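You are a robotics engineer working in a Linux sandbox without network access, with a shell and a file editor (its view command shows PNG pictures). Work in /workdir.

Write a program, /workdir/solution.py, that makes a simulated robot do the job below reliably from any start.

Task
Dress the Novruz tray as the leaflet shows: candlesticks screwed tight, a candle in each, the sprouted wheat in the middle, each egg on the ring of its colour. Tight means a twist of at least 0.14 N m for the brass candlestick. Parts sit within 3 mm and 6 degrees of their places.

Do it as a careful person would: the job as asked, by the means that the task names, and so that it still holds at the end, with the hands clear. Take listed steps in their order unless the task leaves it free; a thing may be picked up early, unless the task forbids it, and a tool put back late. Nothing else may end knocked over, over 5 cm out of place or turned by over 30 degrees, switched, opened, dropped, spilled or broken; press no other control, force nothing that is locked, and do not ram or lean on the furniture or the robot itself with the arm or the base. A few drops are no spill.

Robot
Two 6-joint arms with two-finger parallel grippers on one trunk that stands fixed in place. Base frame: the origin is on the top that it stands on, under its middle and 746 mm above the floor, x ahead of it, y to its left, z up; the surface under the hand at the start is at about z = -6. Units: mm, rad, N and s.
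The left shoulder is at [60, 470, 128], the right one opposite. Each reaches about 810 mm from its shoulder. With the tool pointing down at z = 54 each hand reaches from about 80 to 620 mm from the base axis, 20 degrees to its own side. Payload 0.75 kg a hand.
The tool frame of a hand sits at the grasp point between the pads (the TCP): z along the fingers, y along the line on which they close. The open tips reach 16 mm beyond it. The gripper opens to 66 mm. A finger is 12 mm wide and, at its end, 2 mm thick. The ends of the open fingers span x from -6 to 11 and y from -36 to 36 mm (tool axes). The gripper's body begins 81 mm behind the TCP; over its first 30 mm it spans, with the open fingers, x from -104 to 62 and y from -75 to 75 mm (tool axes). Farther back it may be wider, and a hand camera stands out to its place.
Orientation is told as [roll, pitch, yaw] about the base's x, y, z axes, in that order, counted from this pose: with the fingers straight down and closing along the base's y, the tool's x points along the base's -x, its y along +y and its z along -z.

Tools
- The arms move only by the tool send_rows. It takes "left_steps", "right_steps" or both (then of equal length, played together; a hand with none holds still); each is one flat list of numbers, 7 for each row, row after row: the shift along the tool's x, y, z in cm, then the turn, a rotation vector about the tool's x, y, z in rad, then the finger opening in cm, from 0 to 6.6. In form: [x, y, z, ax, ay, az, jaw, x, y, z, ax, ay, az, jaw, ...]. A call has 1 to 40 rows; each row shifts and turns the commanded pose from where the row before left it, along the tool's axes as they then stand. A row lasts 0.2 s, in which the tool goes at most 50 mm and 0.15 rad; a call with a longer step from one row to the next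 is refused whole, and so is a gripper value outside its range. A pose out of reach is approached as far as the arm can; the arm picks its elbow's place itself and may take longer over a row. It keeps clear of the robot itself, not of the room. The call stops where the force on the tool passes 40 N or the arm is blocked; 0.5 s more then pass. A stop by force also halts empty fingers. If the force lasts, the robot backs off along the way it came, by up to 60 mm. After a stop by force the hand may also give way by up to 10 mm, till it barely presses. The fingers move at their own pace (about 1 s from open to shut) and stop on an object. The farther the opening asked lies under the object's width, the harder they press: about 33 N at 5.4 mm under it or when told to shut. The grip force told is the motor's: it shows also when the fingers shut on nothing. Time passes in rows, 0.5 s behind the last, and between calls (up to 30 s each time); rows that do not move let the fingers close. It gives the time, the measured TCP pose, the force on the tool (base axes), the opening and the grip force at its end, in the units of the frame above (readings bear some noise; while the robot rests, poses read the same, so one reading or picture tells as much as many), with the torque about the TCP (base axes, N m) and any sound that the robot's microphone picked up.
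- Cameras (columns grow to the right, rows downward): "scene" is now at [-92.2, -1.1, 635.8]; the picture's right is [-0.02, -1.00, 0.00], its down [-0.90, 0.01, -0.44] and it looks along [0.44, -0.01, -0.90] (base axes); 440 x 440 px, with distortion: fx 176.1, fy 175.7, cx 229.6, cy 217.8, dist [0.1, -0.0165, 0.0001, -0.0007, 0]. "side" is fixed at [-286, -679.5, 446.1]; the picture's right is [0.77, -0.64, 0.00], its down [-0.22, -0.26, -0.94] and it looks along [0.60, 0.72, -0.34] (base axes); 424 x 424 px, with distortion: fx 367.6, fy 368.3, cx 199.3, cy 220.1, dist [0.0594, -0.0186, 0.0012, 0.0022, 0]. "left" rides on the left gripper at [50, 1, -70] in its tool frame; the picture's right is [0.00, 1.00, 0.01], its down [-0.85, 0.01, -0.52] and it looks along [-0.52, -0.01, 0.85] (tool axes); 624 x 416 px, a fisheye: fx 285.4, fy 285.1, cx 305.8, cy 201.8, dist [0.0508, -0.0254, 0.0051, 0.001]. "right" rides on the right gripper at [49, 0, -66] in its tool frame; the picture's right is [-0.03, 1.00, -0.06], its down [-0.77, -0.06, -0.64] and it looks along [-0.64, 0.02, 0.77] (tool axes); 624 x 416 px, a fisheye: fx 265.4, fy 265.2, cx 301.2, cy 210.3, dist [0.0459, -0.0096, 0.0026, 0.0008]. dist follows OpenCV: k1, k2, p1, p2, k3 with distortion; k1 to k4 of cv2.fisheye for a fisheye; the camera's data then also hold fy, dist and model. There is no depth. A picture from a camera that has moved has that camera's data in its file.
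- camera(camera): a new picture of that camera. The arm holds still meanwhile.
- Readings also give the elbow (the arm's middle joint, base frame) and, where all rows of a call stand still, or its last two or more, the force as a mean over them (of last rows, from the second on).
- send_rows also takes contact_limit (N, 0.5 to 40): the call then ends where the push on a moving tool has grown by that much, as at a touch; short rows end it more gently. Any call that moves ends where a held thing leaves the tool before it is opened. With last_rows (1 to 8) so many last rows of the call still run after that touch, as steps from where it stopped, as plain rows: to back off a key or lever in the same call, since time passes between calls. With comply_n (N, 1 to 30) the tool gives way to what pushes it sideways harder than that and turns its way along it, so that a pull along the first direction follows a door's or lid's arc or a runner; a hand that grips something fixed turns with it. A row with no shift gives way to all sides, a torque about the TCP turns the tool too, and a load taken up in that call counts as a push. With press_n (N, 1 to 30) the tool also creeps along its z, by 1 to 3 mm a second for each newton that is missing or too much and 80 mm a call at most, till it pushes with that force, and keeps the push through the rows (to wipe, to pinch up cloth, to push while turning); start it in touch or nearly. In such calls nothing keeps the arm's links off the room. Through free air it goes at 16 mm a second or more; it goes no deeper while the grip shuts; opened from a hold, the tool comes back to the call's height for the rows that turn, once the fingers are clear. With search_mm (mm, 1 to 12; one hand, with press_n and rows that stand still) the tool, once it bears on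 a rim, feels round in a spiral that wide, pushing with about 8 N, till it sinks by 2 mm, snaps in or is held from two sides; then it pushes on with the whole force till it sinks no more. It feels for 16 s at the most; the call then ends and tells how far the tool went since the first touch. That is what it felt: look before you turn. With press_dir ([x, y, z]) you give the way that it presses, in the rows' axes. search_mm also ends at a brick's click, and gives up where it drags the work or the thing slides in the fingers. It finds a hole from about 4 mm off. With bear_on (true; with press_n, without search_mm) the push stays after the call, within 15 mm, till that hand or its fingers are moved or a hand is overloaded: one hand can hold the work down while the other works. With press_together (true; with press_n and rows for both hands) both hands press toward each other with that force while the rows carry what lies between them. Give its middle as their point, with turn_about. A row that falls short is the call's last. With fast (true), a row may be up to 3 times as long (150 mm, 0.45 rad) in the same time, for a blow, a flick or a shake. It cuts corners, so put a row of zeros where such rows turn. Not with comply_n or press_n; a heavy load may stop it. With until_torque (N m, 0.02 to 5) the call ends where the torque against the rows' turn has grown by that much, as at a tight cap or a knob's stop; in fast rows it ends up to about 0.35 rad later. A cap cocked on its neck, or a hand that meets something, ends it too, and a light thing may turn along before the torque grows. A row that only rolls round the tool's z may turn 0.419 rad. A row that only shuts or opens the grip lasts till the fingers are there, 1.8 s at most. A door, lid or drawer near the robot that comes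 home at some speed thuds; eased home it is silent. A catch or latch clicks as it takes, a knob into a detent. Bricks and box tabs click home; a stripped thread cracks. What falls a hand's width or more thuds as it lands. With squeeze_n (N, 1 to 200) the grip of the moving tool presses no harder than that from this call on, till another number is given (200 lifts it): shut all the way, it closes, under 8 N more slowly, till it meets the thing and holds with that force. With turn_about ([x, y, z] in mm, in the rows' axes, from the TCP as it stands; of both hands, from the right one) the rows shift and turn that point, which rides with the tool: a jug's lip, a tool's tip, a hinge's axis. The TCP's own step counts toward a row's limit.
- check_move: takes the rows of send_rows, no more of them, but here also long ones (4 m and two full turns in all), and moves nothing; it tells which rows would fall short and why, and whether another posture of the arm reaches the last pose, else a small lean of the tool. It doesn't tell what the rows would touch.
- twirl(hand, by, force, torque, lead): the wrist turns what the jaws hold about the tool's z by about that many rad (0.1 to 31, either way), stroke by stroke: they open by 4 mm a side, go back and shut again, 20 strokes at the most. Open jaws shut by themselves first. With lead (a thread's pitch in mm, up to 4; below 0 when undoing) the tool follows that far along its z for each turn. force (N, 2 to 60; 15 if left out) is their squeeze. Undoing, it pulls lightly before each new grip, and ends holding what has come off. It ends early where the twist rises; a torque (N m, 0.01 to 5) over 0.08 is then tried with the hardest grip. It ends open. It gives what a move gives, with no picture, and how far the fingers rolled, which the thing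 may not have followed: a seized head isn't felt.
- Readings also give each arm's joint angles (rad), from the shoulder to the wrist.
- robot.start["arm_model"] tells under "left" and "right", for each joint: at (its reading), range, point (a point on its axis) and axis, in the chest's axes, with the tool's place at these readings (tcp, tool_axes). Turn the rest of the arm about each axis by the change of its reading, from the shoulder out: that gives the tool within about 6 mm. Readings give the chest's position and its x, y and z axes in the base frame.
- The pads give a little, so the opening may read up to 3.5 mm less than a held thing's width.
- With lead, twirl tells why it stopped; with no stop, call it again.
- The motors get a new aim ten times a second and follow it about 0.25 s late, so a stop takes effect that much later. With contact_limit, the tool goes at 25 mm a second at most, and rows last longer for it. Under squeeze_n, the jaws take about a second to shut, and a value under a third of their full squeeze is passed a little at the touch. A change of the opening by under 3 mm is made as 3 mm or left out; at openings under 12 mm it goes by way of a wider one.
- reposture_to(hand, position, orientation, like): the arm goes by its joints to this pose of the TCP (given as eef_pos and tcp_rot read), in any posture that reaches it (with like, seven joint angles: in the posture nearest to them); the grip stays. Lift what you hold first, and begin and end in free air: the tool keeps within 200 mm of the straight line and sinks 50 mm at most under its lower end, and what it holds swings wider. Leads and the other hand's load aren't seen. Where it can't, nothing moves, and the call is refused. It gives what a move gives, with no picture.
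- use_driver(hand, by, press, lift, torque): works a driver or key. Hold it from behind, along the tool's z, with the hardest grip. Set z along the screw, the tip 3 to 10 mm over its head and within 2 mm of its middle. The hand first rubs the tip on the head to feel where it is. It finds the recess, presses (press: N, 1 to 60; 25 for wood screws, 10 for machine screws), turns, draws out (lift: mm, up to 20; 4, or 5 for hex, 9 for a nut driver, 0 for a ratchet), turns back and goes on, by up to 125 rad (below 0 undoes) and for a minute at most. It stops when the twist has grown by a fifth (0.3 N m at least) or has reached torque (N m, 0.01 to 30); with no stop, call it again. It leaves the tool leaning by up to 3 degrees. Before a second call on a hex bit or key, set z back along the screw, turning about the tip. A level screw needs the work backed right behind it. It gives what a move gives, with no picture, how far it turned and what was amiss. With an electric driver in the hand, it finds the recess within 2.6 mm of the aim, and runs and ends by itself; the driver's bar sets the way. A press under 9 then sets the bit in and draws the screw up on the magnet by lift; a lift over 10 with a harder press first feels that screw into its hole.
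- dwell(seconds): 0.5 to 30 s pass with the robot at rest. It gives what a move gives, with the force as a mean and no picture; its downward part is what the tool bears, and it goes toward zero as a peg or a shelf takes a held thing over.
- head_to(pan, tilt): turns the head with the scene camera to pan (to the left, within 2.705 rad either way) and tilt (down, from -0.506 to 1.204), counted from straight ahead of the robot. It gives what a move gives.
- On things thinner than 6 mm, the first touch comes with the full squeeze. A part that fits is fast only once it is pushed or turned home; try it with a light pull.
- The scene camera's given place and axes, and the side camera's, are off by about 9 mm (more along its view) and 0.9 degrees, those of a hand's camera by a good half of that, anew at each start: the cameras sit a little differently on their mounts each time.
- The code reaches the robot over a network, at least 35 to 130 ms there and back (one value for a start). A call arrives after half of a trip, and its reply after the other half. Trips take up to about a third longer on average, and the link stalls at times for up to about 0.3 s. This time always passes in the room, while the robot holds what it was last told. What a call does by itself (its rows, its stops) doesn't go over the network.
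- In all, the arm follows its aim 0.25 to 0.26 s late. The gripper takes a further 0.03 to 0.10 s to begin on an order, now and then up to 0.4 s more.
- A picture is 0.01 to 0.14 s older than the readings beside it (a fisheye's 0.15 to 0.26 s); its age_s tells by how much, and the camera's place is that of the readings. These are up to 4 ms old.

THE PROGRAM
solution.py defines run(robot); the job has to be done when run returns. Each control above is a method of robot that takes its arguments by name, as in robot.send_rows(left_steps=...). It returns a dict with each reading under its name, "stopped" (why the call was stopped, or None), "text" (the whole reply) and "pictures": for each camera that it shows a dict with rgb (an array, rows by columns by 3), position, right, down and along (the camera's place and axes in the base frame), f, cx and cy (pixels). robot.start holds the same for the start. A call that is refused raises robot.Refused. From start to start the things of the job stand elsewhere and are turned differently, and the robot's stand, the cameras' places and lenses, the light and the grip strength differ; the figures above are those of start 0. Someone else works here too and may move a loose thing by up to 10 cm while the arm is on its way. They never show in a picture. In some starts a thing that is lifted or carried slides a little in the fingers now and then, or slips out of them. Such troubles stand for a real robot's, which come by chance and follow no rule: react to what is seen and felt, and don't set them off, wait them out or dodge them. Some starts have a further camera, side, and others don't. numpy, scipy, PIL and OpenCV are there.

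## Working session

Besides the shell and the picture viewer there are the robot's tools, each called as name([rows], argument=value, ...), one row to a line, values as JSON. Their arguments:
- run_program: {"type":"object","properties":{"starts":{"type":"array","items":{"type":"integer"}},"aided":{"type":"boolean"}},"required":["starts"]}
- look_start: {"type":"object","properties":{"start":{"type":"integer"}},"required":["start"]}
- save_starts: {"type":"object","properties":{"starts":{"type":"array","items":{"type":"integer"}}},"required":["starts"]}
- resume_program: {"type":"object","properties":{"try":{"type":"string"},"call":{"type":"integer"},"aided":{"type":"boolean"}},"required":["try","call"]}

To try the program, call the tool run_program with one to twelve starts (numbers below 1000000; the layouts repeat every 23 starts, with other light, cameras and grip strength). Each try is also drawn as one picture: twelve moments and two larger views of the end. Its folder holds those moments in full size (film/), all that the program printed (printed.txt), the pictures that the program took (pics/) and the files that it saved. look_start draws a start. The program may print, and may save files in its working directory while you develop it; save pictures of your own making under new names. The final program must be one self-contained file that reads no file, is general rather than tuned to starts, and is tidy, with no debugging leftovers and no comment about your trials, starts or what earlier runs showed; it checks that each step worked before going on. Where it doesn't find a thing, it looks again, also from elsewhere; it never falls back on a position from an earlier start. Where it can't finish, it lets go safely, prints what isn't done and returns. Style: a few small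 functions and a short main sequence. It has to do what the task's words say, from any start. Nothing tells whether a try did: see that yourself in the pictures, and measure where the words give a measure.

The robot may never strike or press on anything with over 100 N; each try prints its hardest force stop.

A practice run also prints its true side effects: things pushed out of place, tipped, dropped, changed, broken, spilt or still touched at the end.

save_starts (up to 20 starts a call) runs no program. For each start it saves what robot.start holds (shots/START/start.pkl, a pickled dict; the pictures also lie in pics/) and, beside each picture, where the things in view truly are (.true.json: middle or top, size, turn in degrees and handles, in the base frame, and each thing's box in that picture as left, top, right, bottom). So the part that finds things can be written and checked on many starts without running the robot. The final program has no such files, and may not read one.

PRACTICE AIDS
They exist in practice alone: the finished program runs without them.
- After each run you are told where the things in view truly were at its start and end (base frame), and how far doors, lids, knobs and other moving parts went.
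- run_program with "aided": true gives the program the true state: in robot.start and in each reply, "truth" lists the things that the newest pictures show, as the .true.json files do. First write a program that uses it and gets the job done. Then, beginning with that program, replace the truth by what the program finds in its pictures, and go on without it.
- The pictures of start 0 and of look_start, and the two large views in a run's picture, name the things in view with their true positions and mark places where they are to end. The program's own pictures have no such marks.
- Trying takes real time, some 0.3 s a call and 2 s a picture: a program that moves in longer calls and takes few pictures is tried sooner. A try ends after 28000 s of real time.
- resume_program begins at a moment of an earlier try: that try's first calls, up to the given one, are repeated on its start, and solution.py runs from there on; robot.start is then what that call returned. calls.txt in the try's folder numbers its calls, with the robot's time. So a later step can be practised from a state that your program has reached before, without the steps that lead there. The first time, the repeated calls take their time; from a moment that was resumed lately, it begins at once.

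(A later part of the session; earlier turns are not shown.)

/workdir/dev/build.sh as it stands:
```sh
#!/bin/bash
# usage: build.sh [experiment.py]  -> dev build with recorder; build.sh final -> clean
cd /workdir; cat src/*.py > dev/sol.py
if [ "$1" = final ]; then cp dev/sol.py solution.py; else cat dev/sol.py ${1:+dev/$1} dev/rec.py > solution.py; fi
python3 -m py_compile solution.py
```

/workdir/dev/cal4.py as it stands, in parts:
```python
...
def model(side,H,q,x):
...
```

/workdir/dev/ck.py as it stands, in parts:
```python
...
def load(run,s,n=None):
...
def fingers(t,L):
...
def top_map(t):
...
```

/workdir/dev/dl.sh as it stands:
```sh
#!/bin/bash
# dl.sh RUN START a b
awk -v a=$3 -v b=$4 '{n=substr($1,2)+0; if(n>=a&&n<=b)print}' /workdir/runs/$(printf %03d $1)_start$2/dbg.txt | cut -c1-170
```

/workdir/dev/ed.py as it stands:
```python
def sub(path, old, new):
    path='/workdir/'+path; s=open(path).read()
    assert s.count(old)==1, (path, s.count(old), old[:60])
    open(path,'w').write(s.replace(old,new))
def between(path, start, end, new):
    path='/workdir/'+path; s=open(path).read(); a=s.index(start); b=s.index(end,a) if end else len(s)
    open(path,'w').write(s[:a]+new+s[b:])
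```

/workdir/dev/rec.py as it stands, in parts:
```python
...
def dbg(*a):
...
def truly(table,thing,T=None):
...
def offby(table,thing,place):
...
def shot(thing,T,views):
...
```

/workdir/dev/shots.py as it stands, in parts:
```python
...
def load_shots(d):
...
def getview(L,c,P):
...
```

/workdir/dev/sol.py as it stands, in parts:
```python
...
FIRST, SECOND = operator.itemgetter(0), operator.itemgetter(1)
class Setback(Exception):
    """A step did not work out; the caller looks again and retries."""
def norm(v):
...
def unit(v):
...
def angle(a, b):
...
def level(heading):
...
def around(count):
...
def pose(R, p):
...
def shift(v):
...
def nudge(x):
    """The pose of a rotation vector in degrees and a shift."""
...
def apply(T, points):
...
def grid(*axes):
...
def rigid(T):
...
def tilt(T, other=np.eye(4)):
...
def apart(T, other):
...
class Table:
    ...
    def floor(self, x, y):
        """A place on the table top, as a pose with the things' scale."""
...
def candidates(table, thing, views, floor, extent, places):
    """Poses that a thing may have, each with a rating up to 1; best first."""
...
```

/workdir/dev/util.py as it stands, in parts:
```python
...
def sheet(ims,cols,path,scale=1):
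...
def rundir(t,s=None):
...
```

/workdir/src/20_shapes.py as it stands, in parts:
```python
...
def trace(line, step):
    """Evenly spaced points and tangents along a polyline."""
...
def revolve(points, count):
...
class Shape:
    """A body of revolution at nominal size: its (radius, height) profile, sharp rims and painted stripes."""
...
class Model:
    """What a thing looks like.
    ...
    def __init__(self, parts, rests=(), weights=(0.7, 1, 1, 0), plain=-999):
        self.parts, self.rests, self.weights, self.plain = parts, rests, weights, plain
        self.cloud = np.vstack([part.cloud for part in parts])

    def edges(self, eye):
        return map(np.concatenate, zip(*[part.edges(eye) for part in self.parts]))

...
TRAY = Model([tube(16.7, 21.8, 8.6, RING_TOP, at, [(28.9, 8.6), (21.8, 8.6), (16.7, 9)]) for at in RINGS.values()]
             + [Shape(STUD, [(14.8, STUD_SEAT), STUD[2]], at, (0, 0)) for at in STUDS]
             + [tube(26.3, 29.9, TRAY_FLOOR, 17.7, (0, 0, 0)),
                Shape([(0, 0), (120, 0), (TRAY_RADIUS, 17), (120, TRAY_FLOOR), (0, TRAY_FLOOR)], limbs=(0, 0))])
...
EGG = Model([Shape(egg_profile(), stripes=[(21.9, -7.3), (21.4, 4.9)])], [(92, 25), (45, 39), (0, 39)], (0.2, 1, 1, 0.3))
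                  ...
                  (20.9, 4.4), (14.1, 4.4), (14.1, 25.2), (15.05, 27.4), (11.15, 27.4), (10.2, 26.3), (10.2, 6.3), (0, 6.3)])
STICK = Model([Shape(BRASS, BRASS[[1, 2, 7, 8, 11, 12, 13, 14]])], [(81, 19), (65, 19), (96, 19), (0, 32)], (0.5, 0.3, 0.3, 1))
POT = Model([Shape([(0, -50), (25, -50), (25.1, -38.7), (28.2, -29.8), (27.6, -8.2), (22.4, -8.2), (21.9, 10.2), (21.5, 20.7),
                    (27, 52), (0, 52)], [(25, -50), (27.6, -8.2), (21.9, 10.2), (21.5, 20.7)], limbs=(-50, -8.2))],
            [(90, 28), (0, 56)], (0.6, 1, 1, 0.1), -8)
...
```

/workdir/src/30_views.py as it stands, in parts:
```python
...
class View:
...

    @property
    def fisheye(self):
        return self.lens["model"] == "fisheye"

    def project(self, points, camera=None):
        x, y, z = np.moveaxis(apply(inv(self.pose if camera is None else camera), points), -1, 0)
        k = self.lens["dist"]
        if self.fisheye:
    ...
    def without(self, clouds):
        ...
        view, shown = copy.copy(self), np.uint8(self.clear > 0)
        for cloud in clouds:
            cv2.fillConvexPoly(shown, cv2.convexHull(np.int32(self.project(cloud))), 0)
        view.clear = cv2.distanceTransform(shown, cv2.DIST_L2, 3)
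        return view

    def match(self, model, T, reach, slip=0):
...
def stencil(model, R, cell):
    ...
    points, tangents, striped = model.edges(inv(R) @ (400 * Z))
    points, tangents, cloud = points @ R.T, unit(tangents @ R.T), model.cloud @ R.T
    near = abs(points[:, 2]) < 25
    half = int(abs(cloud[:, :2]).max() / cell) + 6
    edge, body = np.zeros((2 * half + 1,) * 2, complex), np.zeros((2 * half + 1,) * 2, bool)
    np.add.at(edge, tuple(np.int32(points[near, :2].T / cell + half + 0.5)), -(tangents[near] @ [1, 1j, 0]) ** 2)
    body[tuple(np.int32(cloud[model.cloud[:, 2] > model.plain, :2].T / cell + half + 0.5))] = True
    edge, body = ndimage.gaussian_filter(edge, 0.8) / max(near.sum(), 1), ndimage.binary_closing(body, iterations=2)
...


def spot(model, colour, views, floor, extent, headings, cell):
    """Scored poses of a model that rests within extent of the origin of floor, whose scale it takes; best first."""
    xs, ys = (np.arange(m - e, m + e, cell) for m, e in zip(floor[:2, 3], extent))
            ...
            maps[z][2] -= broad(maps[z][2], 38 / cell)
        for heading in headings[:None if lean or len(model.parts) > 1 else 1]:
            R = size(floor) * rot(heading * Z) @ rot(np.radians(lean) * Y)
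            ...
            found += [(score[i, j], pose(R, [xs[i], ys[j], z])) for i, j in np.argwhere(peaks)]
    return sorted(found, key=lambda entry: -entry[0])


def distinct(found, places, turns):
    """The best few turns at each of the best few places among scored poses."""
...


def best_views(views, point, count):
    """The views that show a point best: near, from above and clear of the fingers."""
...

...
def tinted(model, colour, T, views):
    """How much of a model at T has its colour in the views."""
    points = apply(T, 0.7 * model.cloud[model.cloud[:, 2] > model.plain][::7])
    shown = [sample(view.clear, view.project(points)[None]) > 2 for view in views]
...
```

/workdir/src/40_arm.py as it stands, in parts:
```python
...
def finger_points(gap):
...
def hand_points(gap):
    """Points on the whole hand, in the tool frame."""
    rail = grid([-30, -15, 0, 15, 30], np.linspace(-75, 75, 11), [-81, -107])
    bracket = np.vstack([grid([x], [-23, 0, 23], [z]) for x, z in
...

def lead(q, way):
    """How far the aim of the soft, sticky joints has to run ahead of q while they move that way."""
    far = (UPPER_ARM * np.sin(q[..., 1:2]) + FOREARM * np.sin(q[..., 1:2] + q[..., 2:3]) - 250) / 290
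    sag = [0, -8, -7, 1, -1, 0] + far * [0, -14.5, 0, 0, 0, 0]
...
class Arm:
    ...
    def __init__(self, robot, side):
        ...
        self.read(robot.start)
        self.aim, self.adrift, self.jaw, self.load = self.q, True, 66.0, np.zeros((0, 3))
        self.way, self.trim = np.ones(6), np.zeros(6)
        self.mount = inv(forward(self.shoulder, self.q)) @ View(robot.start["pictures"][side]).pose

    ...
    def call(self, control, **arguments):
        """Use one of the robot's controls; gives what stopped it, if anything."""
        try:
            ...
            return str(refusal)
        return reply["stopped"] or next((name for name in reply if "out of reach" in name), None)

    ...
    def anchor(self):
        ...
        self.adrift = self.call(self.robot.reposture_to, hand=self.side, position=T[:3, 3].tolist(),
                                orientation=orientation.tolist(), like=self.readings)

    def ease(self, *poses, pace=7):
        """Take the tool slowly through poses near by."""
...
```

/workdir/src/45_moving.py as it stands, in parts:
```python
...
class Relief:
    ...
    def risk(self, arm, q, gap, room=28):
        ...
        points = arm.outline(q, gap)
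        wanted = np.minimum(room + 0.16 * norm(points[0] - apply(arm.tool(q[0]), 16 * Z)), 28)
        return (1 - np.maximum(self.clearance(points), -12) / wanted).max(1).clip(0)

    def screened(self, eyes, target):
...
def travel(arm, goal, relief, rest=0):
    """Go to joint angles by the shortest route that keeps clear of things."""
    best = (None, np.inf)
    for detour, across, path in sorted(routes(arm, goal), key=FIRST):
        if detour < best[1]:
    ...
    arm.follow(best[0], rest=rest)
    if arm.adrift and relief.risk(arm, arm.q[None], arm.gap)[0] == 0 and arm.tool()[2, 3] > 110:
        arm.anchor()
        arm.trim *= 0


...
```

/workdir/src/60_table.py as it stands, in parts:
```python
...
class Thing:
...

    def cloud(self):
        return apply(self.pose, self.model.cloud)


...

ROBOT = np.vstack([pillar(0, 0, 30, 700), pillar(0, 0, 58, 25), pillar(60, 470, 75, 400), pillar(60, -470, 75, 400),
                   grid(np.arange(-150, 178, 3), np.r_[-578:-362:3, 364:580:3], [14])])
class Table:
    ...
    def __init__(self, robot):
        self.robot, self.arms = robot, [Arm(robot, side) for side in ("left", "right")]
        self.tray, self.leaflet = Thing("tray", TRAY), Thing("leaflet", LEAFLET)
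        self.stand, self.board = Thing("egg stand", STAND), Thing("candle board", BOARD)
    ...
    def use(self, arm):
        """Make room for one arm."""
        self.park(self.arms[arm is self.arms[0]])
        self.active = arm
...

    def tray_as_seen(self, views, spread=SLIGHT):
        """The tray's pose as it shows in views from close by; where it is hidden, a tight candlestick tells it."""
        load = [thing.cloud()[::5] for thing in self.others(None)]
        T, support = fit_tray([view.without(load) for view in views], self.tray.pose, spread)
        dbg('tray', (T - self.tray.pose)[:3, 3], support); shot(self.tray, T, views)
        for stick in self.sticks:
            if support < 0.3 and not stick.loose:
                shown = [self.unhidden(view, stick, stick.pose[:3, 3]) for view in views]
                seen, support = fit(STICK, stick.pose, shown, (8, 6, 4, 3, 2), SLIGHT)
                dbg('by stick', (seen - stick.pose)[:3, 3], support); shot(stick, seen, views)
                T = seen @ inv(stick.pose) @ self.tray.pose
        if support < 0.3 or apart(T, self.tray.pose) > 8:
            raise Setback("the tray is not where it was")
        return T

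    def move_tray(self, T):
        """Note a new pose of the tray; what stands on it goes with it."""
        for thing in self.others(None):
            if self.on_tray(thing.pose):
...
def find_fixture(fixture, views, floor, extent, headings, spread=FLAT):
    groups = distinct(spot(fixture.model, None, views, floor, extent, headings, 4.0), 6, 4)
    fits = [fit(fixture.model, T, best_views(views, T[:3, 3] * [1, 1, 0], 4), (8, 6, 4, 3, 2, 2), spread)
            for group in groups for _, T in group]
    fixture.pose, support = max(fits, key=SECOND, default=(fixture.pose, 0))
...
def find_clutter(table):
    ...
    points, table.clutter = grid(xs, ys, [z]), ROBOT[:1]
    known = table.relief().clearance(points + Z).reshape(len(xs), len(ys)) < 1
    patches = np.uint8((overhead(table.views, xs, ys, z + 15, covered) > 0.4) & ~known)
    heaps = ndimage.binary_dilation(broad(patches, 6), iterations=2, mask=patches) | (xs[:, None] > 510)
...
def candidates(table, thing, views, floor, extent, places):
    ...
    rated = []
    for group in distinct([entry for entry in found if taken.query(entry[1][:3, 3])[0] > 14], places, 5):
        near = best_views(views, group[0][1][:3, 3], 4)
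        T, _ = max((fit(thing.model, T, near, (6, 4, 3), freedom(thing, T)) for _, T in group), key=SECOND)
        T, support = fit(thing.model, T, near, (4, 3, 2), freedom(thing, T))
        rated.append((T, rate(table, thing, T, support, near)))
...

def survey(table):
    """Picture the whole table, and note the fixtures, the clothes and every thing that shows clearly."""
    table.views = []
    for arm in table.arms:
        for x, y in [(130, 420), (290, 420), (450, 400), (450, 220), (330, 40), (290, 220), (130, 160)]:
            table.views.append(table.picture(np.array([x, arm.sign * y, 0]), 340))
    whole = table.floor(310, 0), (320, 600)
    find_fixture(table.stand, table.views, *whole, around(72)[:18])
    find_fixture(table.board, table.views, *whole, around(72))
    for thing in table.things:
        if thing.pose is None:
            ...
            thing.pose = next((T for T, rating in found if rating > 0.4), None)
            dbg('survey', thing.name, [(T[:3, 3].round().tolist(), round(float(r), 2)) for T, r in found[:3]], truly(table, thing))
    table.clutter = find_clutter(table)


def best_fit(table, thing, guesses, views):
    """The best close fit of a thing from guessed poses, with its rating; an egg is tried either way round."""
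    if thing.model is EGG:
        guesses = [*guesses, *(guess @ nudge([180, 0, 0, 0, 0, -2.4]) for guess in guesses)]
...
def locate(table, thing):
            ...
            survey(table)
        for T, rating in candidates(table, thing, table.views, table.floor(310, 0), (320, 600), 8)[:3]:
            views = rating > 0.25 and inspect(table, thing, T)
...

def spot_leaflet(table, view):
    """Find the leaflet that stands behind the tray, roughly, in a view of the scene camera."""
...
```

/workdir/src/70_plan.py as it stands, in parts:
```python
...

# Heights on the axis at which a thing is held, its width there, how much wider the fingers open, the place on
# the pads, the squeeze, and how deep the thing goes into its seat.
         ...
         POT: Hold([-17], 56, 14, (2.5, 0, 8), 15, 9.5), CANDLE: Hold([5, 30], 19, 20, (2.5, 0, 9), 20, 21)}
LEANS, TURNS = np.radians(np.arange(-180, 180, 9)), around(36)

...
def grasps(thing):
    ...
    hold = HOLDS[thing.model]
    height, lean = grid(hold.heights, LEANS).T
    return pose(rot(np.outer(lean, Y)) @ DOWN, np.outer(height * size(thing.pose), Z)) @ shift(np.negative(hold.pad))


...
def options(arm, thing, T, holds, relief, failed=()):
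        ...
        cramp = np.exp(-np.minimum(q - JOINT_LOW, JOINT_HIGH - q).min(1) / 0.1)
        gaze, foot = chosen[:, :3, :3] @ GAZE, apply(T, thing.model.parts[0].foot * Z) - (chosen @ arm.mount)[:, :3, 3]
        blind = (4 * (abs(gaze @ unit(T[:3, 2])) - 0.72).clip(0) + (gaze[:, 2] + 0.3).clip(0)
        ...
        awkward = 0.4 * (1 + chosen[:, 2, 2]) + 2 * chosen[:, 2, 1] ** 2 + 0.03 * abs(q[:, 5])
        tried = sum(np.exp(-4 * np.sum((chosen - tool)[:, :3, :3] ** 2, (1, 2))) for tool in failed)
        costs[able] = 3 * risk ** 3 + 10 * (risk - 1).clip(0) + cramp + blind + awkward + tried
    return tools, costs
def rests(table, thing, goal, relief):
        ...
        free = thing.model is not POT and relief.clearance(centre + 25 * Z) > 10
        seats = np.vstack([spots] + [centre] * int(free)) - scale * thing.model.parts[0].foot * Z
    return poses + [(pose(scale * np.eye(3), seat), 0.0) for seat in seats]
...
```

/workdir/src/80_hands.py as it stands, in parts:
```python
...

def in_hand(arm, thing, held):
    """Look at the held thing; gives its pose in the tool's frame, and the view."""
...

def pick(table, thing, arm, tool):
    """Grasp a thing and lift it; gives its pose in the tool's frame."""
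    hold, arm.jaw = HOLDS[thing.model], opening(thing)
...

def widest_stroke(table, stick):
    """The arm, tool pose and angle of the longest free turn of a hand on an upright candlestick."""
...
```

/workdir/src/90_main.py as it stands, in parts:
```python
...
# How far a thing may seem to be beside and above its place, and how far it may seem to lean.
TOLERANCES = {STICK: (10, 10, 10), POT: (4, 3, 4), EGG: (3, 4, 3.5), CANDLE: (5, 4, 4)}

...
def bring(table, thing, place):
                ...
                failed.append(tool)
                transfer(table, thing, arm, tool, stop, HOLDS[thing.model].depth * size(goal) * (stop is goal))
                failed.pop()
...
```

```bash
cd /workdir && cat > /tmp/e1.py <<'E'
import sys; sys.path.insert(0,'dev')
from ed import *
# masks
sub('src/30_views.py','''        for cloud in clouds:
            cv2.fillConvexPoly(shown, cv2.convexHull(np.int32(self.project(cloud))), 0)
''','''        for cloud in clouds:
            ahead = cloud[angle(cloud - self.pose[:3, 3], self.pose[:3, 2]) < 1.4]
            if len(ahead):
                cv2.fillConvexPoly(shown, cv2.convexHull(np.int32(self.project(ahead))), 0)
''')
# hearts
sub('src/20_shapes.py','''        self.cloud = np.vstack([part.cloud for part in parts])
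''','''        self.cloud = np.vstack([part.cloud for part in parts])
        self.coloured = self.cloud[self.cloud[:, 2] > plain]
        self.heart = self.coloured.mean(0)
''')
sub('src/20_shapes.py','self.parts, self.rests, self.weights, self.plain = parts, rests, weights, plain','self.parts, self.rests, self.weights = parts, rests, weights')
sub('src/20_shapes.py','''STICK = Model([Shape(BRASS, BRASS[[1, 2, 7, 8, 11, 12, 13, 14]])], [(81, 19), (65, 19), (96, 19), (0, 32)], (0.5, 0.3, 0.3, 1))''',
'''STICK = Model([Shape(BRASS, BRASS[[1, 2, 7, 8, 11, 12, 13, 14]])],
              [(81, 19), (65, 19), (96, 19), (0, 32), (180, 32)], (0.5, 0.3, 0.3, 1))''')
sub('src/30_views.py','''    points, tangents, cloud = points @ R.T, unit(tangents @ R.T), model.cloud @ R.T
''','''    points, tangents = points @ R.T, unit(tangents @ R.T)
''')
sub('src/30_views.py','half = int(abs(cloud[:, :2]).max() / cell) + 6','half = int(abs(R[:2] @ model.cloud.T).max() / cell) + 6')
sub('src/30_views.py','cloud[model.cloud[:, 2] > model.plain, :2].T / cell','R[:2] @ model.coloured.T / cell')
sub('src/30_views.py','model.cloud[model.cloud[:, 2] > model.plain][::7]','model.coloured[::7]')
sub('src/30_views.py','if lean or len(model.parts) > 1','if lean % 180 or len(model.parts) > 1')
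between('src/30_views.py','def distinct','def best_views','''def distinct(model, found, places, turns):
    """The best few turns at each of the best few places among poses that are sorted best first."""
    groups = []
    for T in found:
        group = next((group for group in groups if norm(apply(group[0] - T, model.heart)[:2]) < 26), [])
        if not group and len(groups) < places:
            groups.append(group)
        if len(group) < turns and all(norm((T - other)[:3, 1:3].T).sum() > 0.6 for other in group):
            group.append(T)
    return groups


''')
sub('src/30_views.py','    return sorted(found, key=lambda entry: -entry[0])','    return [T for _, T in sorted(found, key=FIRST, reverse=True)]')
sub('src/30_views.py','"""Scored poses of a model that rests','"""Likely poses of a model that rests')
sub('src/60_table.py','groups = distinct(spot(','groups = distinct(fixture.model, spot(')
sub('src/60_table.py','for group in groups for _, T in group]','for group in groups for T in group]')
between('src/60_table.py','    for group in distinct([entry','        T, support = fit(thing.model, T, near, (4, 3, 2)','''    for group in distinct(thing.model, [T for T in found if taken.query(apply(T, thing.model.heart))[0] > 14], places, 5):
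        near = best_views(views, group[0][:3, 3], 4)
        T, _ = max((fit(thing.model, T, near, (6, 4, 3), freedom(thing, T)) for T in group), key=SECOND)
''')
sub('src/60_table.py','reshape(len(xs), len(ys)) < 1\n','reshape(len(xs), len(ys)) < 0.5\n')
sub('src/60_table.py','''truly(table, thing))
    table.clutter = find_clutter(table)
''','''truly(table, thing))
''')
sub('src/60_table.py','note the fixtures, the clothes and every thing','note the fixtures and every thing')
sub('src/60_table.py','''    survey(table)
    fit_leaflet(table)
''','''    survey(table)
    fit_leaflet(table)
    for thing in table.things:
        if thing.pose is None:
            with contextlib.suppress(Setback):
                locate(table, thing)
    table.clutter = find_clutter(table)
''')
sub('src/60_table.py','''its rating; an egg is tried either way round."""
    if thing.model is EGG:''','''its rating; eggs and candles are tried either way round."""
    if thing.model is EGG or (thing.model is CANDLE and max(map(tilt, guesses)) > 20):''')
between('src/60_table.py','    def tray_as_seen','    def move_tray','''    def tray_as_seen(self, views, spread=SLIGHT):
        """The tray's pose as it shows in views from close by; where it is hidden, a tight candlestick tells it."""
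        bare = [view.without(thing.cloud()[::5] for thing in self.others(None)) for view in views]
        T, support = fit_tray(bare, self.tray.pose, spread)
        dbg('tray', (T - self.tray.pose)[:3, 3], support); shot(self.tray, T, views)
        for stick in self.sticks:
            if support < 0.3 and not stick.loose:
                shown = [self.unhidden(view, stick, stick.pose[:3, 3]) for view in views]
                seen, support = fit(STICK, stick.pose, shown, (8, 6, 4, 3, 2), SLIGHT)
                dbg('by stick', (seen - stick.pose)[:3, 3], support); shot(stick, seen, views)
                T = seen @ inv(stick.pose) @ self.tray.pose
        if support >= 0.3 and apart(T, self.tray.pose) < 8:
            return T
        if any(view.match(TRAY, self.tray.pose, 2).shown > 150 and (view.pose - T)[2, 3] > 45 for view in bare):
            raise Setback("the tray is not where it was")
        return self.tray.pose

''')
# both arms after a stop
sub('src/40_arm.py','''        return reply["stopped"] or next(''','''        if reply["stopped"]:
            self.partner.aim, self.partner.adrift = self.partner.q, True
        self.partner.read(reply)
        return reply["stopped"] or next(''')
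sub('src/40_arm.py','''gives what stopped it, if anything."""''','''gives what stopped it, if anything. A stop resets the aims of both arms."""''')
sub('src/40_arm.py','''        self.aim, self.adrift, self.jaw, self.load = self.q, True, 66.0, np.zeros((0, 3))
        self.way, self.trim = np.ones(6), np.zeros(6)
''','''        self.aim, self.adrift, self.way, self.trim = self.q, True, np.ones(6), np.zeros(6)
        self.jaw, self.held, self.load, self.partner = 66.0, None, np.zeros((0, 3)), None
''')
sub('src/60_table.py','''        self.tray, self.leaflet = Thing''','''        self.arms[1].partner, self.arms[0].partner = self.arms
        self.tray, self.leaflet = Thing''')
sub('src/60_table.py','self.park(self.arms[arm is self.arms[0]])','self.park(arm.partner)')
sub('src/45_moving.py','''    best = (None, np.inf)
''','''    if arm.adrift and relief.risk(arm, arm.q[None], arm.gap)[0] == 0 and arm.tool()[2, 3] > 100:
        arm.anchor()
    best = (None, np.inf)
''')
sub('src/45_moving.py','''    if arm.adrift and relief.risk(arm, arm.q[None], arm.gap)[0] == 0 and arm.tool()[2, 3] > 110:
        arm.anchor()
        arm.trim *= 0
''','')
sub('src/40_arm.py','''like=self.readings)
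''','''like=self.readings)
        self.trim *= 0
''')
# denser hand
between('src/40_arm.py','    rail = grid(','\n\ndef lead','''    rail = grid(np.linspace(-30, 30, 6), np.linspace(-75, 75, 13), [-81, -107])
    spine = trace([(-35, 0, -90), (-92, 0, -90), (-113, 0, -99), (-124, 0, -122), (-92, 0, -153)], 12)[0]
    bracket = np.vstack([spine + y * Y for y in np.linspace(-23, 23, 5)])
    wrist = revolve(grid([42], np.linspace(-230, -125, 7)), 16)
    return np.vstack([*finger_points(gap), rail, bracket, grid([38, 50, 62], [-8, 8], [-70, -93]), wrist])
''')
sub('src/45_moving.py','''        wanted = np.minimum(room + 0.16 * norm(points[0] - apply(arm.tool(q[0]), 16 * Z)), 28)
        return (1 - np.maximum(self.clearance(points), -12) / wanted).max(1).clip(0)
''','''        up = norm(points[0] - apply(arm.tool(q[0]), 16 * Z))
        wanted, doubt = np.minimum(room + 0.16 * up, 28), np.minimum(0.02 * up, 4)
        return ((wanted - np.maximum(self.clearance(points), -12)) / (wanted - doubt)).max(1).clip(0)
''')
# holds
between('src/70_plan.py','# Heights on the axis','LEANS, TURNS','''# Heights on the axis at which a thing is held, the height when the hand comes from its foot, its width there, how
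# much wider the fingers open, the place on the pads, the squeeze, and how deep the thing goes into its seat.
Hold = collections.namedtuple("Hold", "heights low width spare pad squeeze depth")
HOLDS = {EGG: Hold([-2.5], -2.5, 44, 12, (2.5, 0, 8), 12, 5.5), STICK: Hold([19], -25, 28, 14, (0.5, 0, 7), 200, 4.5),
         POT: Hold([-17], -22, 56, 14, (2.5, 0, 8), 15, 9.5), CANDLE: Hold([-3, 30], -10, 19, 20, (2.5, 0, 9), 20, 21)}
''')
sub('src/70_plan.py','''    height, lean = grid(hold.heights, LEANS).T
''','''    height, lean = grid(hold.heights, LEANS).T
    height[abs(lean) > 1.8] = hold.low
''')
sub('src/70_plan.py','''        tried = sum(''','''        lever = (norm(chosen[:, :3, 3] - apply(T, thing.foot)) - 70).clip(0) / 80
        tried = sum(''')
sub('src/70_plan.py','+ awkward + tried','+ awkward + lever + tried')
sub('src/70_plan.py','apply(T, thing.model.parts[0].foot * Z) - (chosen','apply(T, thing.foot) - (chosen')
sub('src/70_plan.py','scale * thing.model.parts[0].foot * Z','scale * thing.foot')
sub('src/60_table.py','''    def cloud(self):
        return apply(self.pose, self.model.cloud)
''','''    @property
    def foot(self):
        return self.model.parts[0].foot * Z

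    def cloud(self):
        return apply(self.pose, self.model.cloud)
''')
between('src/80_hands.py','def in_hand','def widest_stroke','''def hold_at(thing, arm, T):
    thing.pose, arm.held = T, inv(arm.tool()) @ T
    arm.load = apply(arm.held, thing.model.cloud[::11])


def in_hand(thing, arm):
    """Look how the held thing sits in the hand; gives the view.

    One picture hardly tells how far off a candle's foot is, so a small slide along its axis is not believed.
    """
    check_grip(thing, arm)
    view = arm.look()
    expected = arm.tool() @ arm.held
    T, support = polish(thing.model, expected, [view])
    if thing.model is CANDLE:
        foot, axis = apply(T, thing.foot), unit(T[:3, 2])
        slide, sight = np.clip((foot - apply(expected, thing.foot)) @ axis, -5, 5), foot - view.pose[:3, 3]
        T = shift(-sight * slide / (sight @ axis)) @ T
    dbg('held', (inv(arm.tool()) @ T - arm.held)[:3, 3], tilt(T, expected), support, 'tilt', tilt(T), truly(None, thing, T))
    shot(thing, T, [view])
    if support < 0.3:
        raise Setback("it does not show between the fingers")
    hold_at(thing, arm, aligned(T, expected))
    return view


def pick(table, thing, arm, tool):
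    """Grasp a thing, after a last look from just above it, and lift it."""
    pad, arm.jaw = np.array(HOLDS[thing.model].pad), opening(thing)
    travel(table.use(arm), arm.joints(shift(30 * retreat(tool)) @ tool), table.relief(), rest=1)
    view = arm.look()
    T, support = polish(thing.model, thing.pose, [view])
    dbg('hover', (T - thing.pose)[:3, 3], np.degrees(angle(T[:3, 2], thing.pose[:3, 2])), support, truly(table, thing, T))
    shot(thing, T, [view])
    if min(support, tinted(thing.model, thing.colour, T, [view])) < 0.27 or max(apart(T, thing.pose), tilt(T, thing.pose)) > 8:
        raise Setback("it has been moved")
    tool, thing.pose = aligned(T, thing.pose) @ inv(thing.pose) @ tool, aligned(T, thing.pose)
    arm.settle(shift(20 * retreat(tool)) @ tool, pad, 2.0)
    arm.settle(shift(7 * retreat(tool)) @ tool)
    arm.settle(tool, pad, 1.2)
    arm.held = inv(arm.tool()) @ thing.pose
    arm.held[1, 3] = 0
    grip(thing, arm)
    arm.follow(arm.line(arm.q, 40 * Z), pace=20)
    try:
        in_hand(thing, arm)
    except Setback:
        if arm.gap > 5:
            arm.ease(tool)
        raise


def placings(table, thing, arm, target, relief):
    """The tool poses that set the held thing down at the pose target, and their costs."""
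    return [part[0] for part in options(arm, thing, target, inv(rigid(arm.held))[None], relief)]


def carry(table, thing, arm, target):
    """Bring the held thing to a little above the pose target; gives that pose, turned as it is held."""
    relief = table.relief(thing)
    tools, costs = placings(table, thing, arm, target, relief)
    q = arm.joints(shift((HOLDS[thing.model].depth + 20) * Z) @ tools)
    best = np.argmin(costs + 0.05 * abs(q - arm.q).max(1))
    dbg('carry', costs[best], q[best])
    if costs[best] > 20:
        raise Setback("it cannot be set down as it is held")
    travel(arm, q[best], relief, rest=1)
    return tools[best] @ arm.held


def release(thing, arm):
    arm.load = arm.load[:0]
    arm.stay()
    arm.grip(opening(thing))
    arm.follow(arm.line(arm.q, 30 * retreat(arm.tool())), pace=10)


def put(table, thing, arm, target, depth=0):
    """Set the held thing down at the pose target, in a seat that deep; on the seat's rim it is wiggled, then aimed anew."""
    target, carried = carry(table, thing, arm, target), arm.held
    place, entry = apply(inv(table.tray.pose), target[:3, 3]), min(depth, 7)

    def tool(height):
        return shift(height * Z) @ aligned(target, thing.pose) @ inv(arm.held)

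    def height_seen():
        view = in_hand(thing, arm)
        if table.on_tray(target):
            target[:3, 3] = apply(table.tray_as_seen([arm.past_fingers(view)]), place)
        dbg('  rel', apply(thing.pose, thing.foot) - apply(target, thing.foot), offby(table, thing, place))
        return (thing.pose - target)[2, 3]

    def entered():
        return not depth or (height_seen() < depth - entry / 2 and tilt(thing.pose) < 5)

    height_seen()
    for _ in range(6):
        if tilt(arm.held, carried) > 7:
            target, carried = carry(table, thing, arm, target), arm.held
        arm.settle(tool(depth + 10), apply(arm.held, thing.foot), 2)
        height_seen()
        arm.settle(tool(depth + 6.5))
        arm.settle(tool(depth + 3), apply(arm.held, thing.foot), 0.6)
        touch = tool(depth - entry - 1)
        arm.ease(touch, pace=4)
        if entered():
            break
        arm.ease(*shift(1.3 * level(np.arange(6) * np.pi / 2.5)) @ touch, touch, pace=3)
        if entered():
            break
        hold_at(thing, arm, shift((depth - (thing.pose - target)[2, 3]) * Z) @ thing.pose)
        arm.follow(arm.line(arm.q, 8 * Z), pace=7)
    else:
        raise Setback("it does not go into its seat")
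    arm.ease(tool(-2), pace=4)
    dbg('  last', offby(table, thing, place))
    release(thing, arm)


def set_aside(table, thing, arm):
    """Put the held thing on the free spot that suits its hold best."""
    relief = table.relief(thing)
    spots = [(fee + placings(table, thing, arm, T, relief)[1].min(), T) for T, fee in rests(table, thing, thing.pose, relief)]
    if spots:
        put(table, thing, arm, min(spots, key=FIRST)[1])


def let_go(table, thing, arm):
    """Empty the hand after a setback: set its load aside, or else lower it onto whatever lies below."""
    arm.grip(0, HOLDS[thing.model].squeeze)
    if len(arm.load) and arm.gap > 5:
        with contextlib.suppress(Setback):
            return set_aside(table, thing, arm)
    if len(arm.load):
        points, relief = apply(arm.tool(), arm.load), table.relief(thing)
        drop = max((points[:, 2] - relief.top[relief.cells(points)]).min(), 0)
        thing.pose = shift(-drop * Z) @ arm.tool() @ arm.held
        with contextlib.suppress(Setback):
            arm.follow(arm.line(arm.q, -drop * (arm.gap > 5) * Z), pace=10)
    with contextlib.suppress(Setback):
        release(thing, arm)


''')
s=open('src/80_hands.py').read().replace('placings(table, ','placings(').replace('''    if spots:
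        put(table, thing, arm, min(spots, key=FIRST)[1])''','''    if not spots:
        raise Setback("there is no free spot for it")
    put(table, thing, arm, min(spots, key=FIRST)[1])'''); open('src/80_hands.py','w').write(s)
sub('src/90_main.py','''                transfer(table, thing, arm, tool, stop, HOLDS''','''                pick(table, thing, arm, tool)
                put(table, thing, arm, stop, HOLDS''')
sub('src/90_main.py','POT: (4, 3, 4), EGG: (3, 4, 3.5), CANDLE: (5, 4, 4)','POT: (4, 3, 6.5), EGG: (3, 4, 3.5), CANDLE: (6, 4, 6.5)')
E
python3 /tmp/e1.py && dev/build.sh && grep -n "plain\|distinct(" src/*.py; grep -n "  last" runs/019_start*/dbg.txt | awk -F'last' '{print $2}' | sort -n | tr '\n' ' '
```

```text
src/20_shapes.py:76:    colour axes and saturation tell of its edges. plain: the height below which it lacks its colour.
src/20_shapes.py:79:    def __init__(self, parts, rests=(), weights=(0.7, 1, 1, 0), plain=-999):
src/20_shapes.py:82:        self.coloured = self.cloud[self.cloud[:, 2] > plain]
src/30_views.py:205:def distinct(model, found, places, turns):
src/60_table.py:130:    groups = distinct(fixture.model, spot(fixture.model, None, views, floor, extent, headings, 4.0), 6, 4)
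src/60_table.py:159:    for group in distinct(thing.model, [T for T in found if taken.query(apply(T, thing.model.heart))[0] > 14], places, 5):
 -1.19  -1.05  -0.92  -0.88  -0.8  -0.7  -0.66  -0.65  -0.54  -0.46  -0.46  -0.45  -0.44  -0.34  -0.3  -0.28  -0.23  -0.16  -0.15  -0.13  -0.1  -0.09  -0.08  -0.05  -0.04  0.06  0.13  0.15  0.18  0.24  0.24  0.31  0.32  0.33  0.33  0.34  0.38  0.43  0.48  0.51  0.56  0.56  0.64  0.7  0.72  0.84  0.88  0.94  0.97  0.98  1.0  1.01  1.01  1.05  1.05  1.12  1.13  1.14  1.16  1.17  1.18  1.24  1.26  1.32  1.33  1.34  1.34  1.41  1.42  1.52  1.54  1.55  1.58  1.69  1.7  1.72  1.85  1.86  1.89  2.02  2.03  2.46  7.84  16.75 
```

```bash
cd /workdir && python3 - <<'E'
import sys; sys.path.insert(0,'dev')
from ed import *
sub('src/80_hands.py','''    dbg('  last', offby''','''    thing.pose = arm.tool() @ arm.held
    dbg('  last', offby''')
E
dev/build.sh; cd dev; cat > t39.py <<'E'
"offline survey check: t39.py RUN:START ..."
from ck import *
import time
ims=[]
for spec in sys.argv[1:]:
    t,L=load(*map(int,spec.split(':'))); fingers(t,L); t0=time.process_time()
    truth={}
    for i in range(t.views[-1].call+1):
        if isinstance(L[i][2],dict):
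            for x in L[i][2].get('truth',[]):
                if 'size' in x: truth[x['name'],tuple(np.round(np.array(x['centre'])/15))]=x
    for th in t.things: th.pose=None
    o=[]
    for th in t.things:
        found=candidates(t,th,t.views,t.floor(310,0),(320,600),8); th.pose=next((T for T,r in found if r>0.4),None)
        c=[np.array(x['centre']) for x in truth.values() if set(th.name.split())<=set(x['name'].split())]
        good=[r for T,r in found if c and min(norm(T[:3,3]-p) for p in c)<14]; bad=[r for T,r in found if not c or min(norm(T[:3,3]-p) for p in c)>40]
        o.append('%s %.2f/%.2f'%(th.name[:3]+th.name[-2:],max(good,default=0),max(bad,default=0)))
    t.clutter=find_clutter(t); print(spec,*o,'%.0fs'%(time.process_time()-t0),flush=True); im=top_map(t); cv2.putText(im,spec,(2,14),0,.5,(255,255,255)); ims.append(im)
sheet(ims,3,os.environ.get('OUT','a.png'))
E
(OUT=b.png python3 t39.py 18:0 18:4 18:9 18:15 18:19 18:22 > /tmp/b.txt &) ; python3 t39.py 19:1 19:2 19:3 19:5 19:6 19:7 19:8 19:11; cat /tmp/b.txt
```

```text
19:1 gregg 0.94/0.18 blugg 0.87/0.14 redgg 0.95/0.36 yelgg 0.94/0.18 sprat 0.64/0.45 canle 0.80/0.28 canle 0.76/0.28 canck 0.73/0.24 canck 0.69/0.24 24s
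19:2 gregg 0.89/0.28 blugg 0.82/0.07 redgg 0.86/0.36 yelgg 0.56/0.15 sprat 0.56/0.07 canle 0.76/0.30 canle 0.72/0.30 canck 0.63/0.22 canck 0.56/0.22 24s
19:3 gregg 0.96/0.35 blugg 0.90/0.18 redgg 0.91/0.42 yelgg 0.95/0.18 sprat 0.59/0.20 canle 0.82/0.24 canle 0.80/0.24 canck 0.69/0.17 canck 0.52/0.17 26s
19:5 gregg 0.52/0.30 blugg 0.88/0.09 redgg 0.89/0.42 yelgg 0.95/0.11 sprat 0.52/0.10 canle 0.73/0.27 canle 0.65/0.27 canck 0.69/0.19 canck 0.51/0.19 25s
19:6 gregg 0.87/0.18 blugg 0.90/0.19 redgg 0.81/0.27 yelgg 0.89/0.32 sprat 0.45/0.20 canle 0.68/0.04 canle 0.67/0.04 canck 0.58/0.31 canck 0.53/0.31 26s
19:7 gregg 0.85/0.41 blugg 0.73/0.10 redgg 0.89/0.28 yelgg 0.58/0.22 sprat 0.57/0.18 canle 0.94/0.05 canle 0.77/0.05 canck 0.64/0.20 canck 0.55/0.20 24s
19:8 gregg 0.46/0.39 blugg 0.73/0.22 redgg 0.91/0.39 yelgg 0.48/0.42 sprat 0.37/0.22 canle 0.77/0.12 canle 0.70/0.12 canck 0.59/0.35 canck 0.57/0.35 24s
19:11 gregg 0.80/0.11 blugg 0.86/0.10 redgg 0.49/0.33 yelgg 0.85/0.25 sprat 0.53/0.14 canle 0.83/0.18 canle 0.65/0.18 canck 0.67/0.24 canck 0.66/0.24 23s
18:0 gregg 0.86/0.31 blugg 0.90/0.11 redgg 0.88/0.61 yelgg 0.94/0.32 sprat 0.58/0.16 canle 0.96/0.17 canle 0.78/0.17 canck 0.68/0.37 canck 0.64/0.37 24s
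18:4 gregg 0.83/0.33 blugg 0.63/0.24 redgg 0.47/0.40 yelgg 0.53/0.34 sprat 0.64/0.13 canle 0.79/0.35 canle 0.72/0.35 canck 0.70/0.14 canck 0.67/0.14 26s
18:9 gregg 0.94/0.34 blugg 0.94/0.19 redgg 0.94/0.34 yelgg 0.92/0.26 sprat 0.54/0.24 canle 0.81/0.21 canle 0.73/0.21 canck 0.65/0.38 canck 0.52/0.38 26s
18:15 gregg 0.77/0.37 blugg 0.93/0.29 redgg 0.90/0.38 yelgg 0.95/0.32 sprat 0.53/0.12 canle 0.86/0.37 canle 0.83/0.37 canck 0.68/0.36 canck 0.60/0.36 26s
18:19 gregg 0.80/0.35 blugg 0.72/0.06 redgg 0.87/0.24 yelgg 0.59/0.14 sprat 0.80/0.10 canle 0.78/0.17 canle 0.61/0.17 canck 0.60/0.32 canck 0.52/0.32 27s
18:22 gregg 0.93/0.23 blugg 0.93/0.09 redgg 0.89/0.39 yelgg 0.95/0.14 sprat 0.88/0.15 canle 0.84/0.33 canle 0.77/0.33 canck 0.65/0.27 canck 0.63/0.27 24s
```

View /workdir/v/a.png

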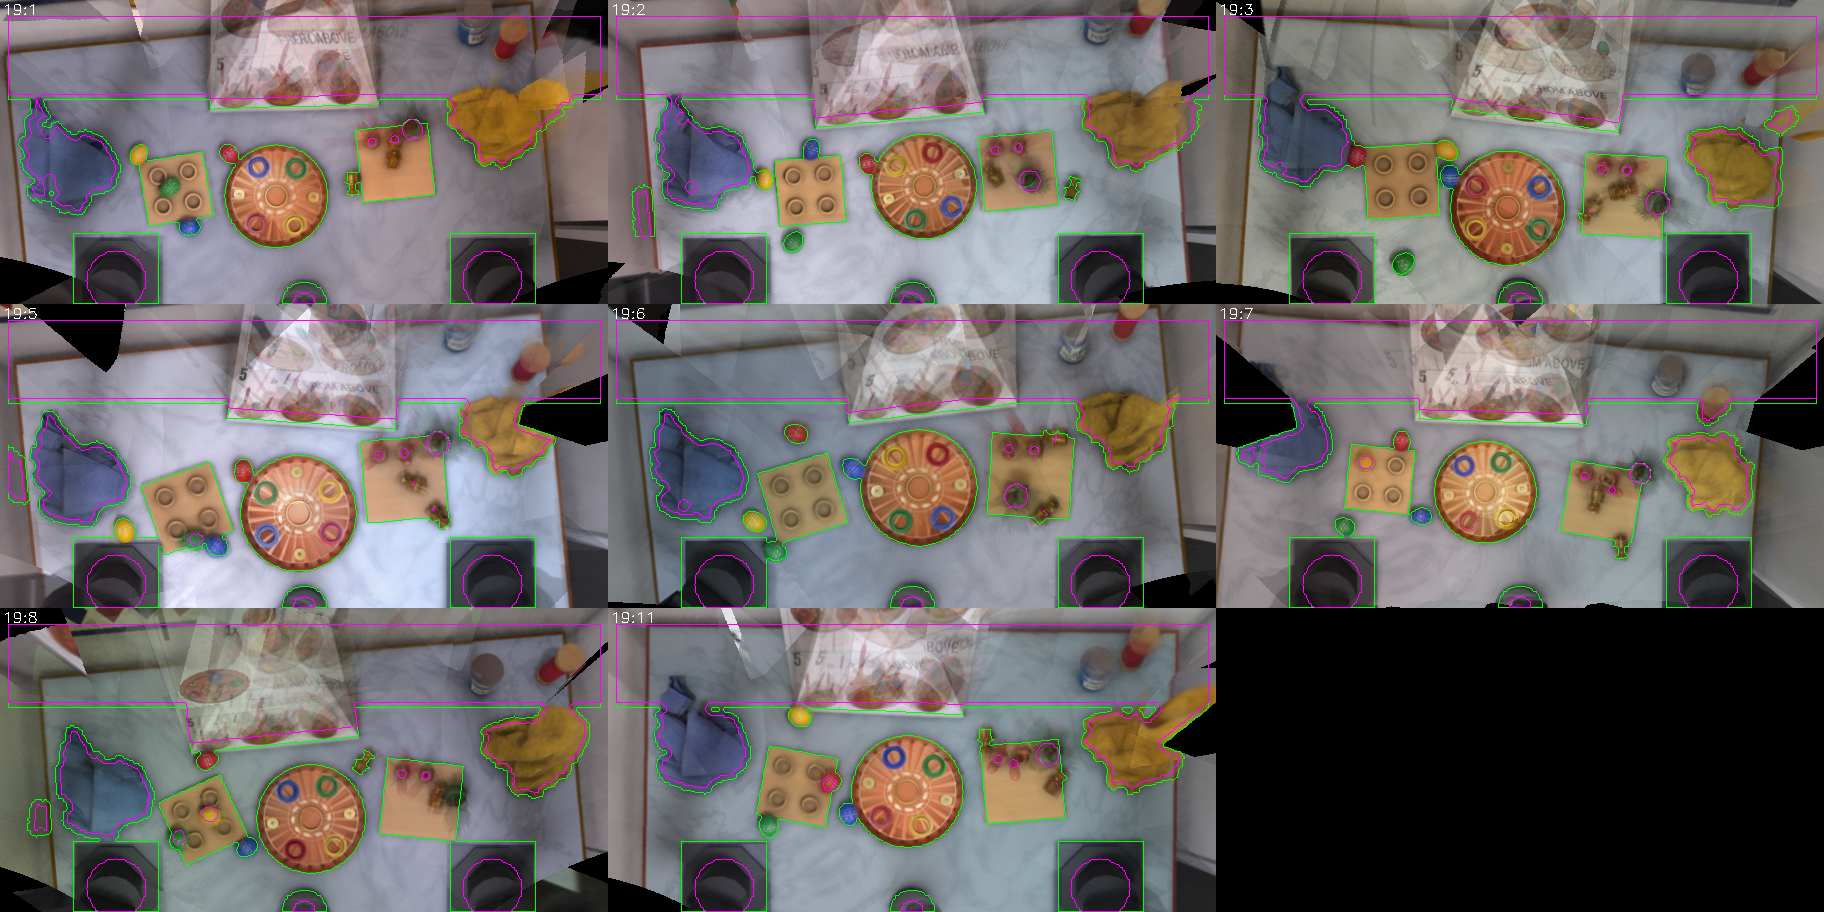

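```bash
cd /workdir && python3 - <<'E'
import sys; sys.path.insert(0,'dev')
from ed import *
between('src/60_table.py','''    for thing in table.things:
        if thing.pose is None:
            found = candidates''','\n\ndef best_fit','')
sub('src/60_table.py','and note the fixtures and every thing that shows clearly.','and note where the egg stand and the candle board are.')
sub('src/60_table.py','''    whole = table.floor(310, 0), (320, 600)
    find_fixture(table.stand, table.views, *whole, around(72)[:18])
    find_fixture(table.board, table.views, *whole, around(72))
''','''    find_fixture(table.stand, table.views, table.floor(*MIDDLE), EXTENT, around(72)[:18])
    find_fixture(table.board, table.views, table.floor(*MIDDLE), EXTENT, around(72))
''')
sub('src/60_table.py','table.floor(310, 0), (320, 600), 8)[:3]','table.floor(*MIDDLE), EXTENT, 8)[:3]')
sub('src/60_table.py','ROBOT = np.vstack(','MIDDLE, EXTENT = (270, 0), (370, 620)  # the part of the table within reach\nROBOT = np.vstack(')
sub('src/60_table.py','def spot_leaflet','''def take_stock(table):
    """Note where each thing lies, so that the arms keep clear of it, and look closer at those in doubt."""
    ratings = {}
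    for thing in table.things:
        found = candidates(table, thing, table.views, table.floor(*MIDDLE), EXTENT, 8)
        thing.pose, ratings[thing] = found[0] if found else (None, 0)
        dbg('survey', thing.name, [(T[:3, 3].round().tolist(), round(float(r), 2)) for T, r in found[:3]], truly(table, thing))
    for thing in table.things:
        if ratings[thing] < 0.5:
            with contextlib.suppress(Setback):
                locate(table, thing)


def spot_leaflet''')
between('src/60_table.py','''    for thing in table.things:
        if thing.pose is None:
            with contextlib''','    table.clutter = find_clutter','    take_stock(table)\n')
E
dev/build.sh; cd dev; ./dl.sh 19 8 619 700 | grep -e inspect -e hover -e plan; cat > t40.py <<'E'
from ck import *
for s,a,b in((8,620,760),(5,823,930)):
  t,L=load(19,s,a)
  for n,name,T,vs in load_shots(rundir(19,s)):
    if a<n<b and name=='candle' and len(vs)==2:
        V=[getview(L,c,P).without(apply(tool,f) for f in finger_points(40)) for c,P,tool in vs]
        fits=[polish(CANDLE,g,V) for g in (T,T@nudge([180,0,0,0,0,-2.4]))]
        tr=min((x for x in L[n][2]['truth'] if x['name'].endswith('candle') and 'size' in x),key=lambda x:norm(x['centre']-T[:3,3]),default=None)
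        print(s,n,[(F[:3,3].round().tolist(),round(tilt(F)),round(float(r),2)) for F,r in fits],tr and (tr['centre'],tr['tilt']))
E
python3 t40.py
```

```text
[625 1098s] inspect candle [ 393.5 -212.6   26.4] 69.66 0.76 <err -3.2 -3.8 2.2 tilt 111>
[629 1108s] inspect candle [ 393.3 -211.9   27.8] 69.49 0.7 <err -3.4 -3.1 3.6 tilt 111>
[629 1108s] plan candle right lean -45.0 pick 0.61 total 1.13 to 0 0.0
[632 1120s] hover [-0.5  0.   1.2] 1.43 0.67 <err -3.8 -3.0 4.8 tilt 111>
[675 1182s] inspect candle [ 237.  -102.4  119.6] 12.64 0.77 <err -1.4 1.9 14.4 tilt 167>
[675 1182s] plan candle right lean -18.0 pick 0.03 total 0.05 to 0 0.0
[678 1187s] hover [ 0.  -0.8  1.8] 0.68 0.64 <err -1.4 1.1 16.2 tilt 167>
8 625 [([393.0, -213.0, 27.0], 70, 0.75), ([398.0, -210.0, 25.0], 110, 0.95)] ([399.0, -208.0, 23.0], 111)
8 629 [([393.0, -212.0, 28.0], 69, 0.71), ([397.0, -210.0, 27.0], 110, 0.95)] ([399.0, -208.0, 23.0], 111)
8 675 [([237.0, -102.0, 120.0], 13, 0.81), ([237.0, -103.0, 115.0], 166, 0.73)] ([240.0, -104.0, 104.0], 167)
8 733 [([194.0, -37.0, 16.0], 93, 0.76), ([196.0, -40.0, 15.0], 87, 0.71)] ([203.0, -46.0, 14.0], 90)
8 738 [([197.0, -41.0, 18.0], 92, 0.54), ([199.0, -44.0, 18.0], 88, 0.64)] ([203.0, -46.0, 14.0], 90)
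5 828 [([412.0, -285.0, 46.0], 0, 0.58), ([412.0, -285.0, 42.0], 179, 0.51)] ([393.0, -251.0, 66.0], 0)
5 834 [([348.0, -205.0, 46.0], 83, 0.39), ([354.0, -212.0, 43.0], 97, 0.36)] ([393.0, -251.0, 66.0], 0)
5 838 [([404.0, -299.0, 38.0], 100, 0.56), ([402.0, -293.0, 27.0], 59, 0.73)] ([393.0, -251.0, 66.0], 0)
5 843 [([490.0, -116.0, 4.0], 96, 0.4), ([490.0, -116.0, 4.0], 83, 0.39)] ([393.0, -251.0, 66.0], 0)
5 847 [([157.0, 122.0, 5.0], 91, 0.26), ([159.0, 124.0, 5.0], 88, 0.24)] ([-34.0, -168.0, 1.0], 90)
5 853 [([157.0, 121.0, 6.0], 91, 0.29), ([182.0, 138.0, -1.0], 142, 0.51)] ([-34.0, -168.0, 1.0], 90)
5 858 [([187.0, 138.0, 6.0], 91, 0.3), ([192.0, 142.0, 6.0], 89, 0.25)] ([-34.0, -168.0, 1.0], 90)
5 898 [([194.0, -109.0, 7.0], 90, 0.4), ([198.0, -111.0, 8.0], 90, 0.38)] ([-34.0, -168.0, 1.0], 90)
5 902 [([194.0, -109.0, 9.0], 89, 0.33), ([198.0, -111.0, 10.0], 91, 0.31)] ([-34.0, -168.0, 1.0], 90)
5 906 [([194.0, -109.0, 8.0], 89, 0.34), ([198.0, -111.0, 10.0], 91, 0.33)] ([-34.0, -168.0, 1.0], 90)
5 912 [([389.0, -250.0, 90.0], 0, 0.65), ([389.0, -250.0, 85.0], 179, 0.72)] ([393.0, -251.0, 66.0], 0)
5 918 [([388.0, -249.0, 65.0], 1, 0.75), ([388.0, -249.0, 84.0], 180, 0.62)] ([393.0, -251.0, 66.0], 0)
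```

```bash
cd /workdir && python3 - <<'E'
import sys; sys.path.insert(0,'dev')
from ed import *
between('src/60_table.py','def best_fit','    return max(((T, rate','''def lookalikes(thing, T):
    """A pose and those that look much like it: eggs and fallen candles end for end, the candles also slid along."""
    fallen = thing.model is CANDLE and tilt(T) > 8
    flips = (0, 180) if fallen or thing.model is EGG else (0,)
    slides = (0, -14, 14) if fallen else (0,)
    return [T @ nudge([flip, 0, 0, 0, 0, slide - 2.4 * bool(flip)]) for flip in flips for slide in slides]


def best_fit(table, thing, guesses, views):
    """The best close fit of a thing from guessed poses, with its rating."""
    fits = [polish(thing.model, T, views) for guess in guesses for T in lookalikes(thing, guess)]
''')
E
dev/build.sh; cd dev; sed -i 's/fits=\[polish(CANDLE,g,V) for g in .*/fits=sorted([polish(CANDLE,g,V) for g in lookalikes(t.candles[0],T)],key=SECOND)[::-1]/; s/,(5,823,930))/,)/' t40.py; python3 t40.py
```

```text
8 625 [([398.0, -210.0, 25.0], 110, 0.95), ([397.0, -210.0, 25.0], 110, 0.94), ([401.0, -208.0, 23.0], 111, 0.87), ([385.0, -218.0, 30.0], 70, 0.8), ([394.0, -213.0, 26.0], 70, 0.76), ([393.0, -213.0, 27.0], 70, 0.75)] ([399.0, -208.0, 23.0], 111)
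8 629 [([397.0, -210.0, 27.0], 110, 0.95), ([397.0, -210.0, 26.0], 110, 0.95), ([397.0, -210.0, 27.0], 110, 0.95), ([384.0, -218.0, 32.0], 70, 0.8), ([393.0, -212.0, 28.0], 69, 0.71), ([394.0, -212.0, 28.0], 69, 0.71)] ([399.0, -208.0, 23.0], 111)
8 675 [([237.0, -102.0, 120.0], 13, 0.81), ([237.0, -102.0, 120.0], 13, 0.78), ([238.0, -104.0, 112.0], 13, 0.76), ([238.0, -105.0, 108.0], 166, 0.74), ([237.0, -103.0, 115.0], 166, 0.73), ([238.0, -103.0, 115.0], 166, 0.72)] ([240.0, -104.0, 104.0], 167)
8 733 [([194.0, -37.0, 16.0], 93, 0.76), ([195.0, -39.0, 17.0], 92, 0.75), ([197.0, -41.0, 16.0], 87, 0.71), ([196.0, -40.0, 15.0], 87, 0.71), ([188.0, -27.0, 15.0], 93, 0.7), ([188.0, -28.0, 16.0], 86, 0.63)] ([203.0, -46.0, 14.0], 90)
8 738 [([199.0, -44.0, 18.0], 88, 0.64), ([195.0, -38.0, 18.0], 87, 0.57), ([197.0, -41.0, 18.0], 92, 0.54), ([207.0, -56.0, 19.0], 87, 0.54), ([200.0, -45.0, 19.0], 92, 0.53), ([190.0, -29.0, 16.0], 94, 0.51)] ([203.0, -46.0, 14.0], 90)
```

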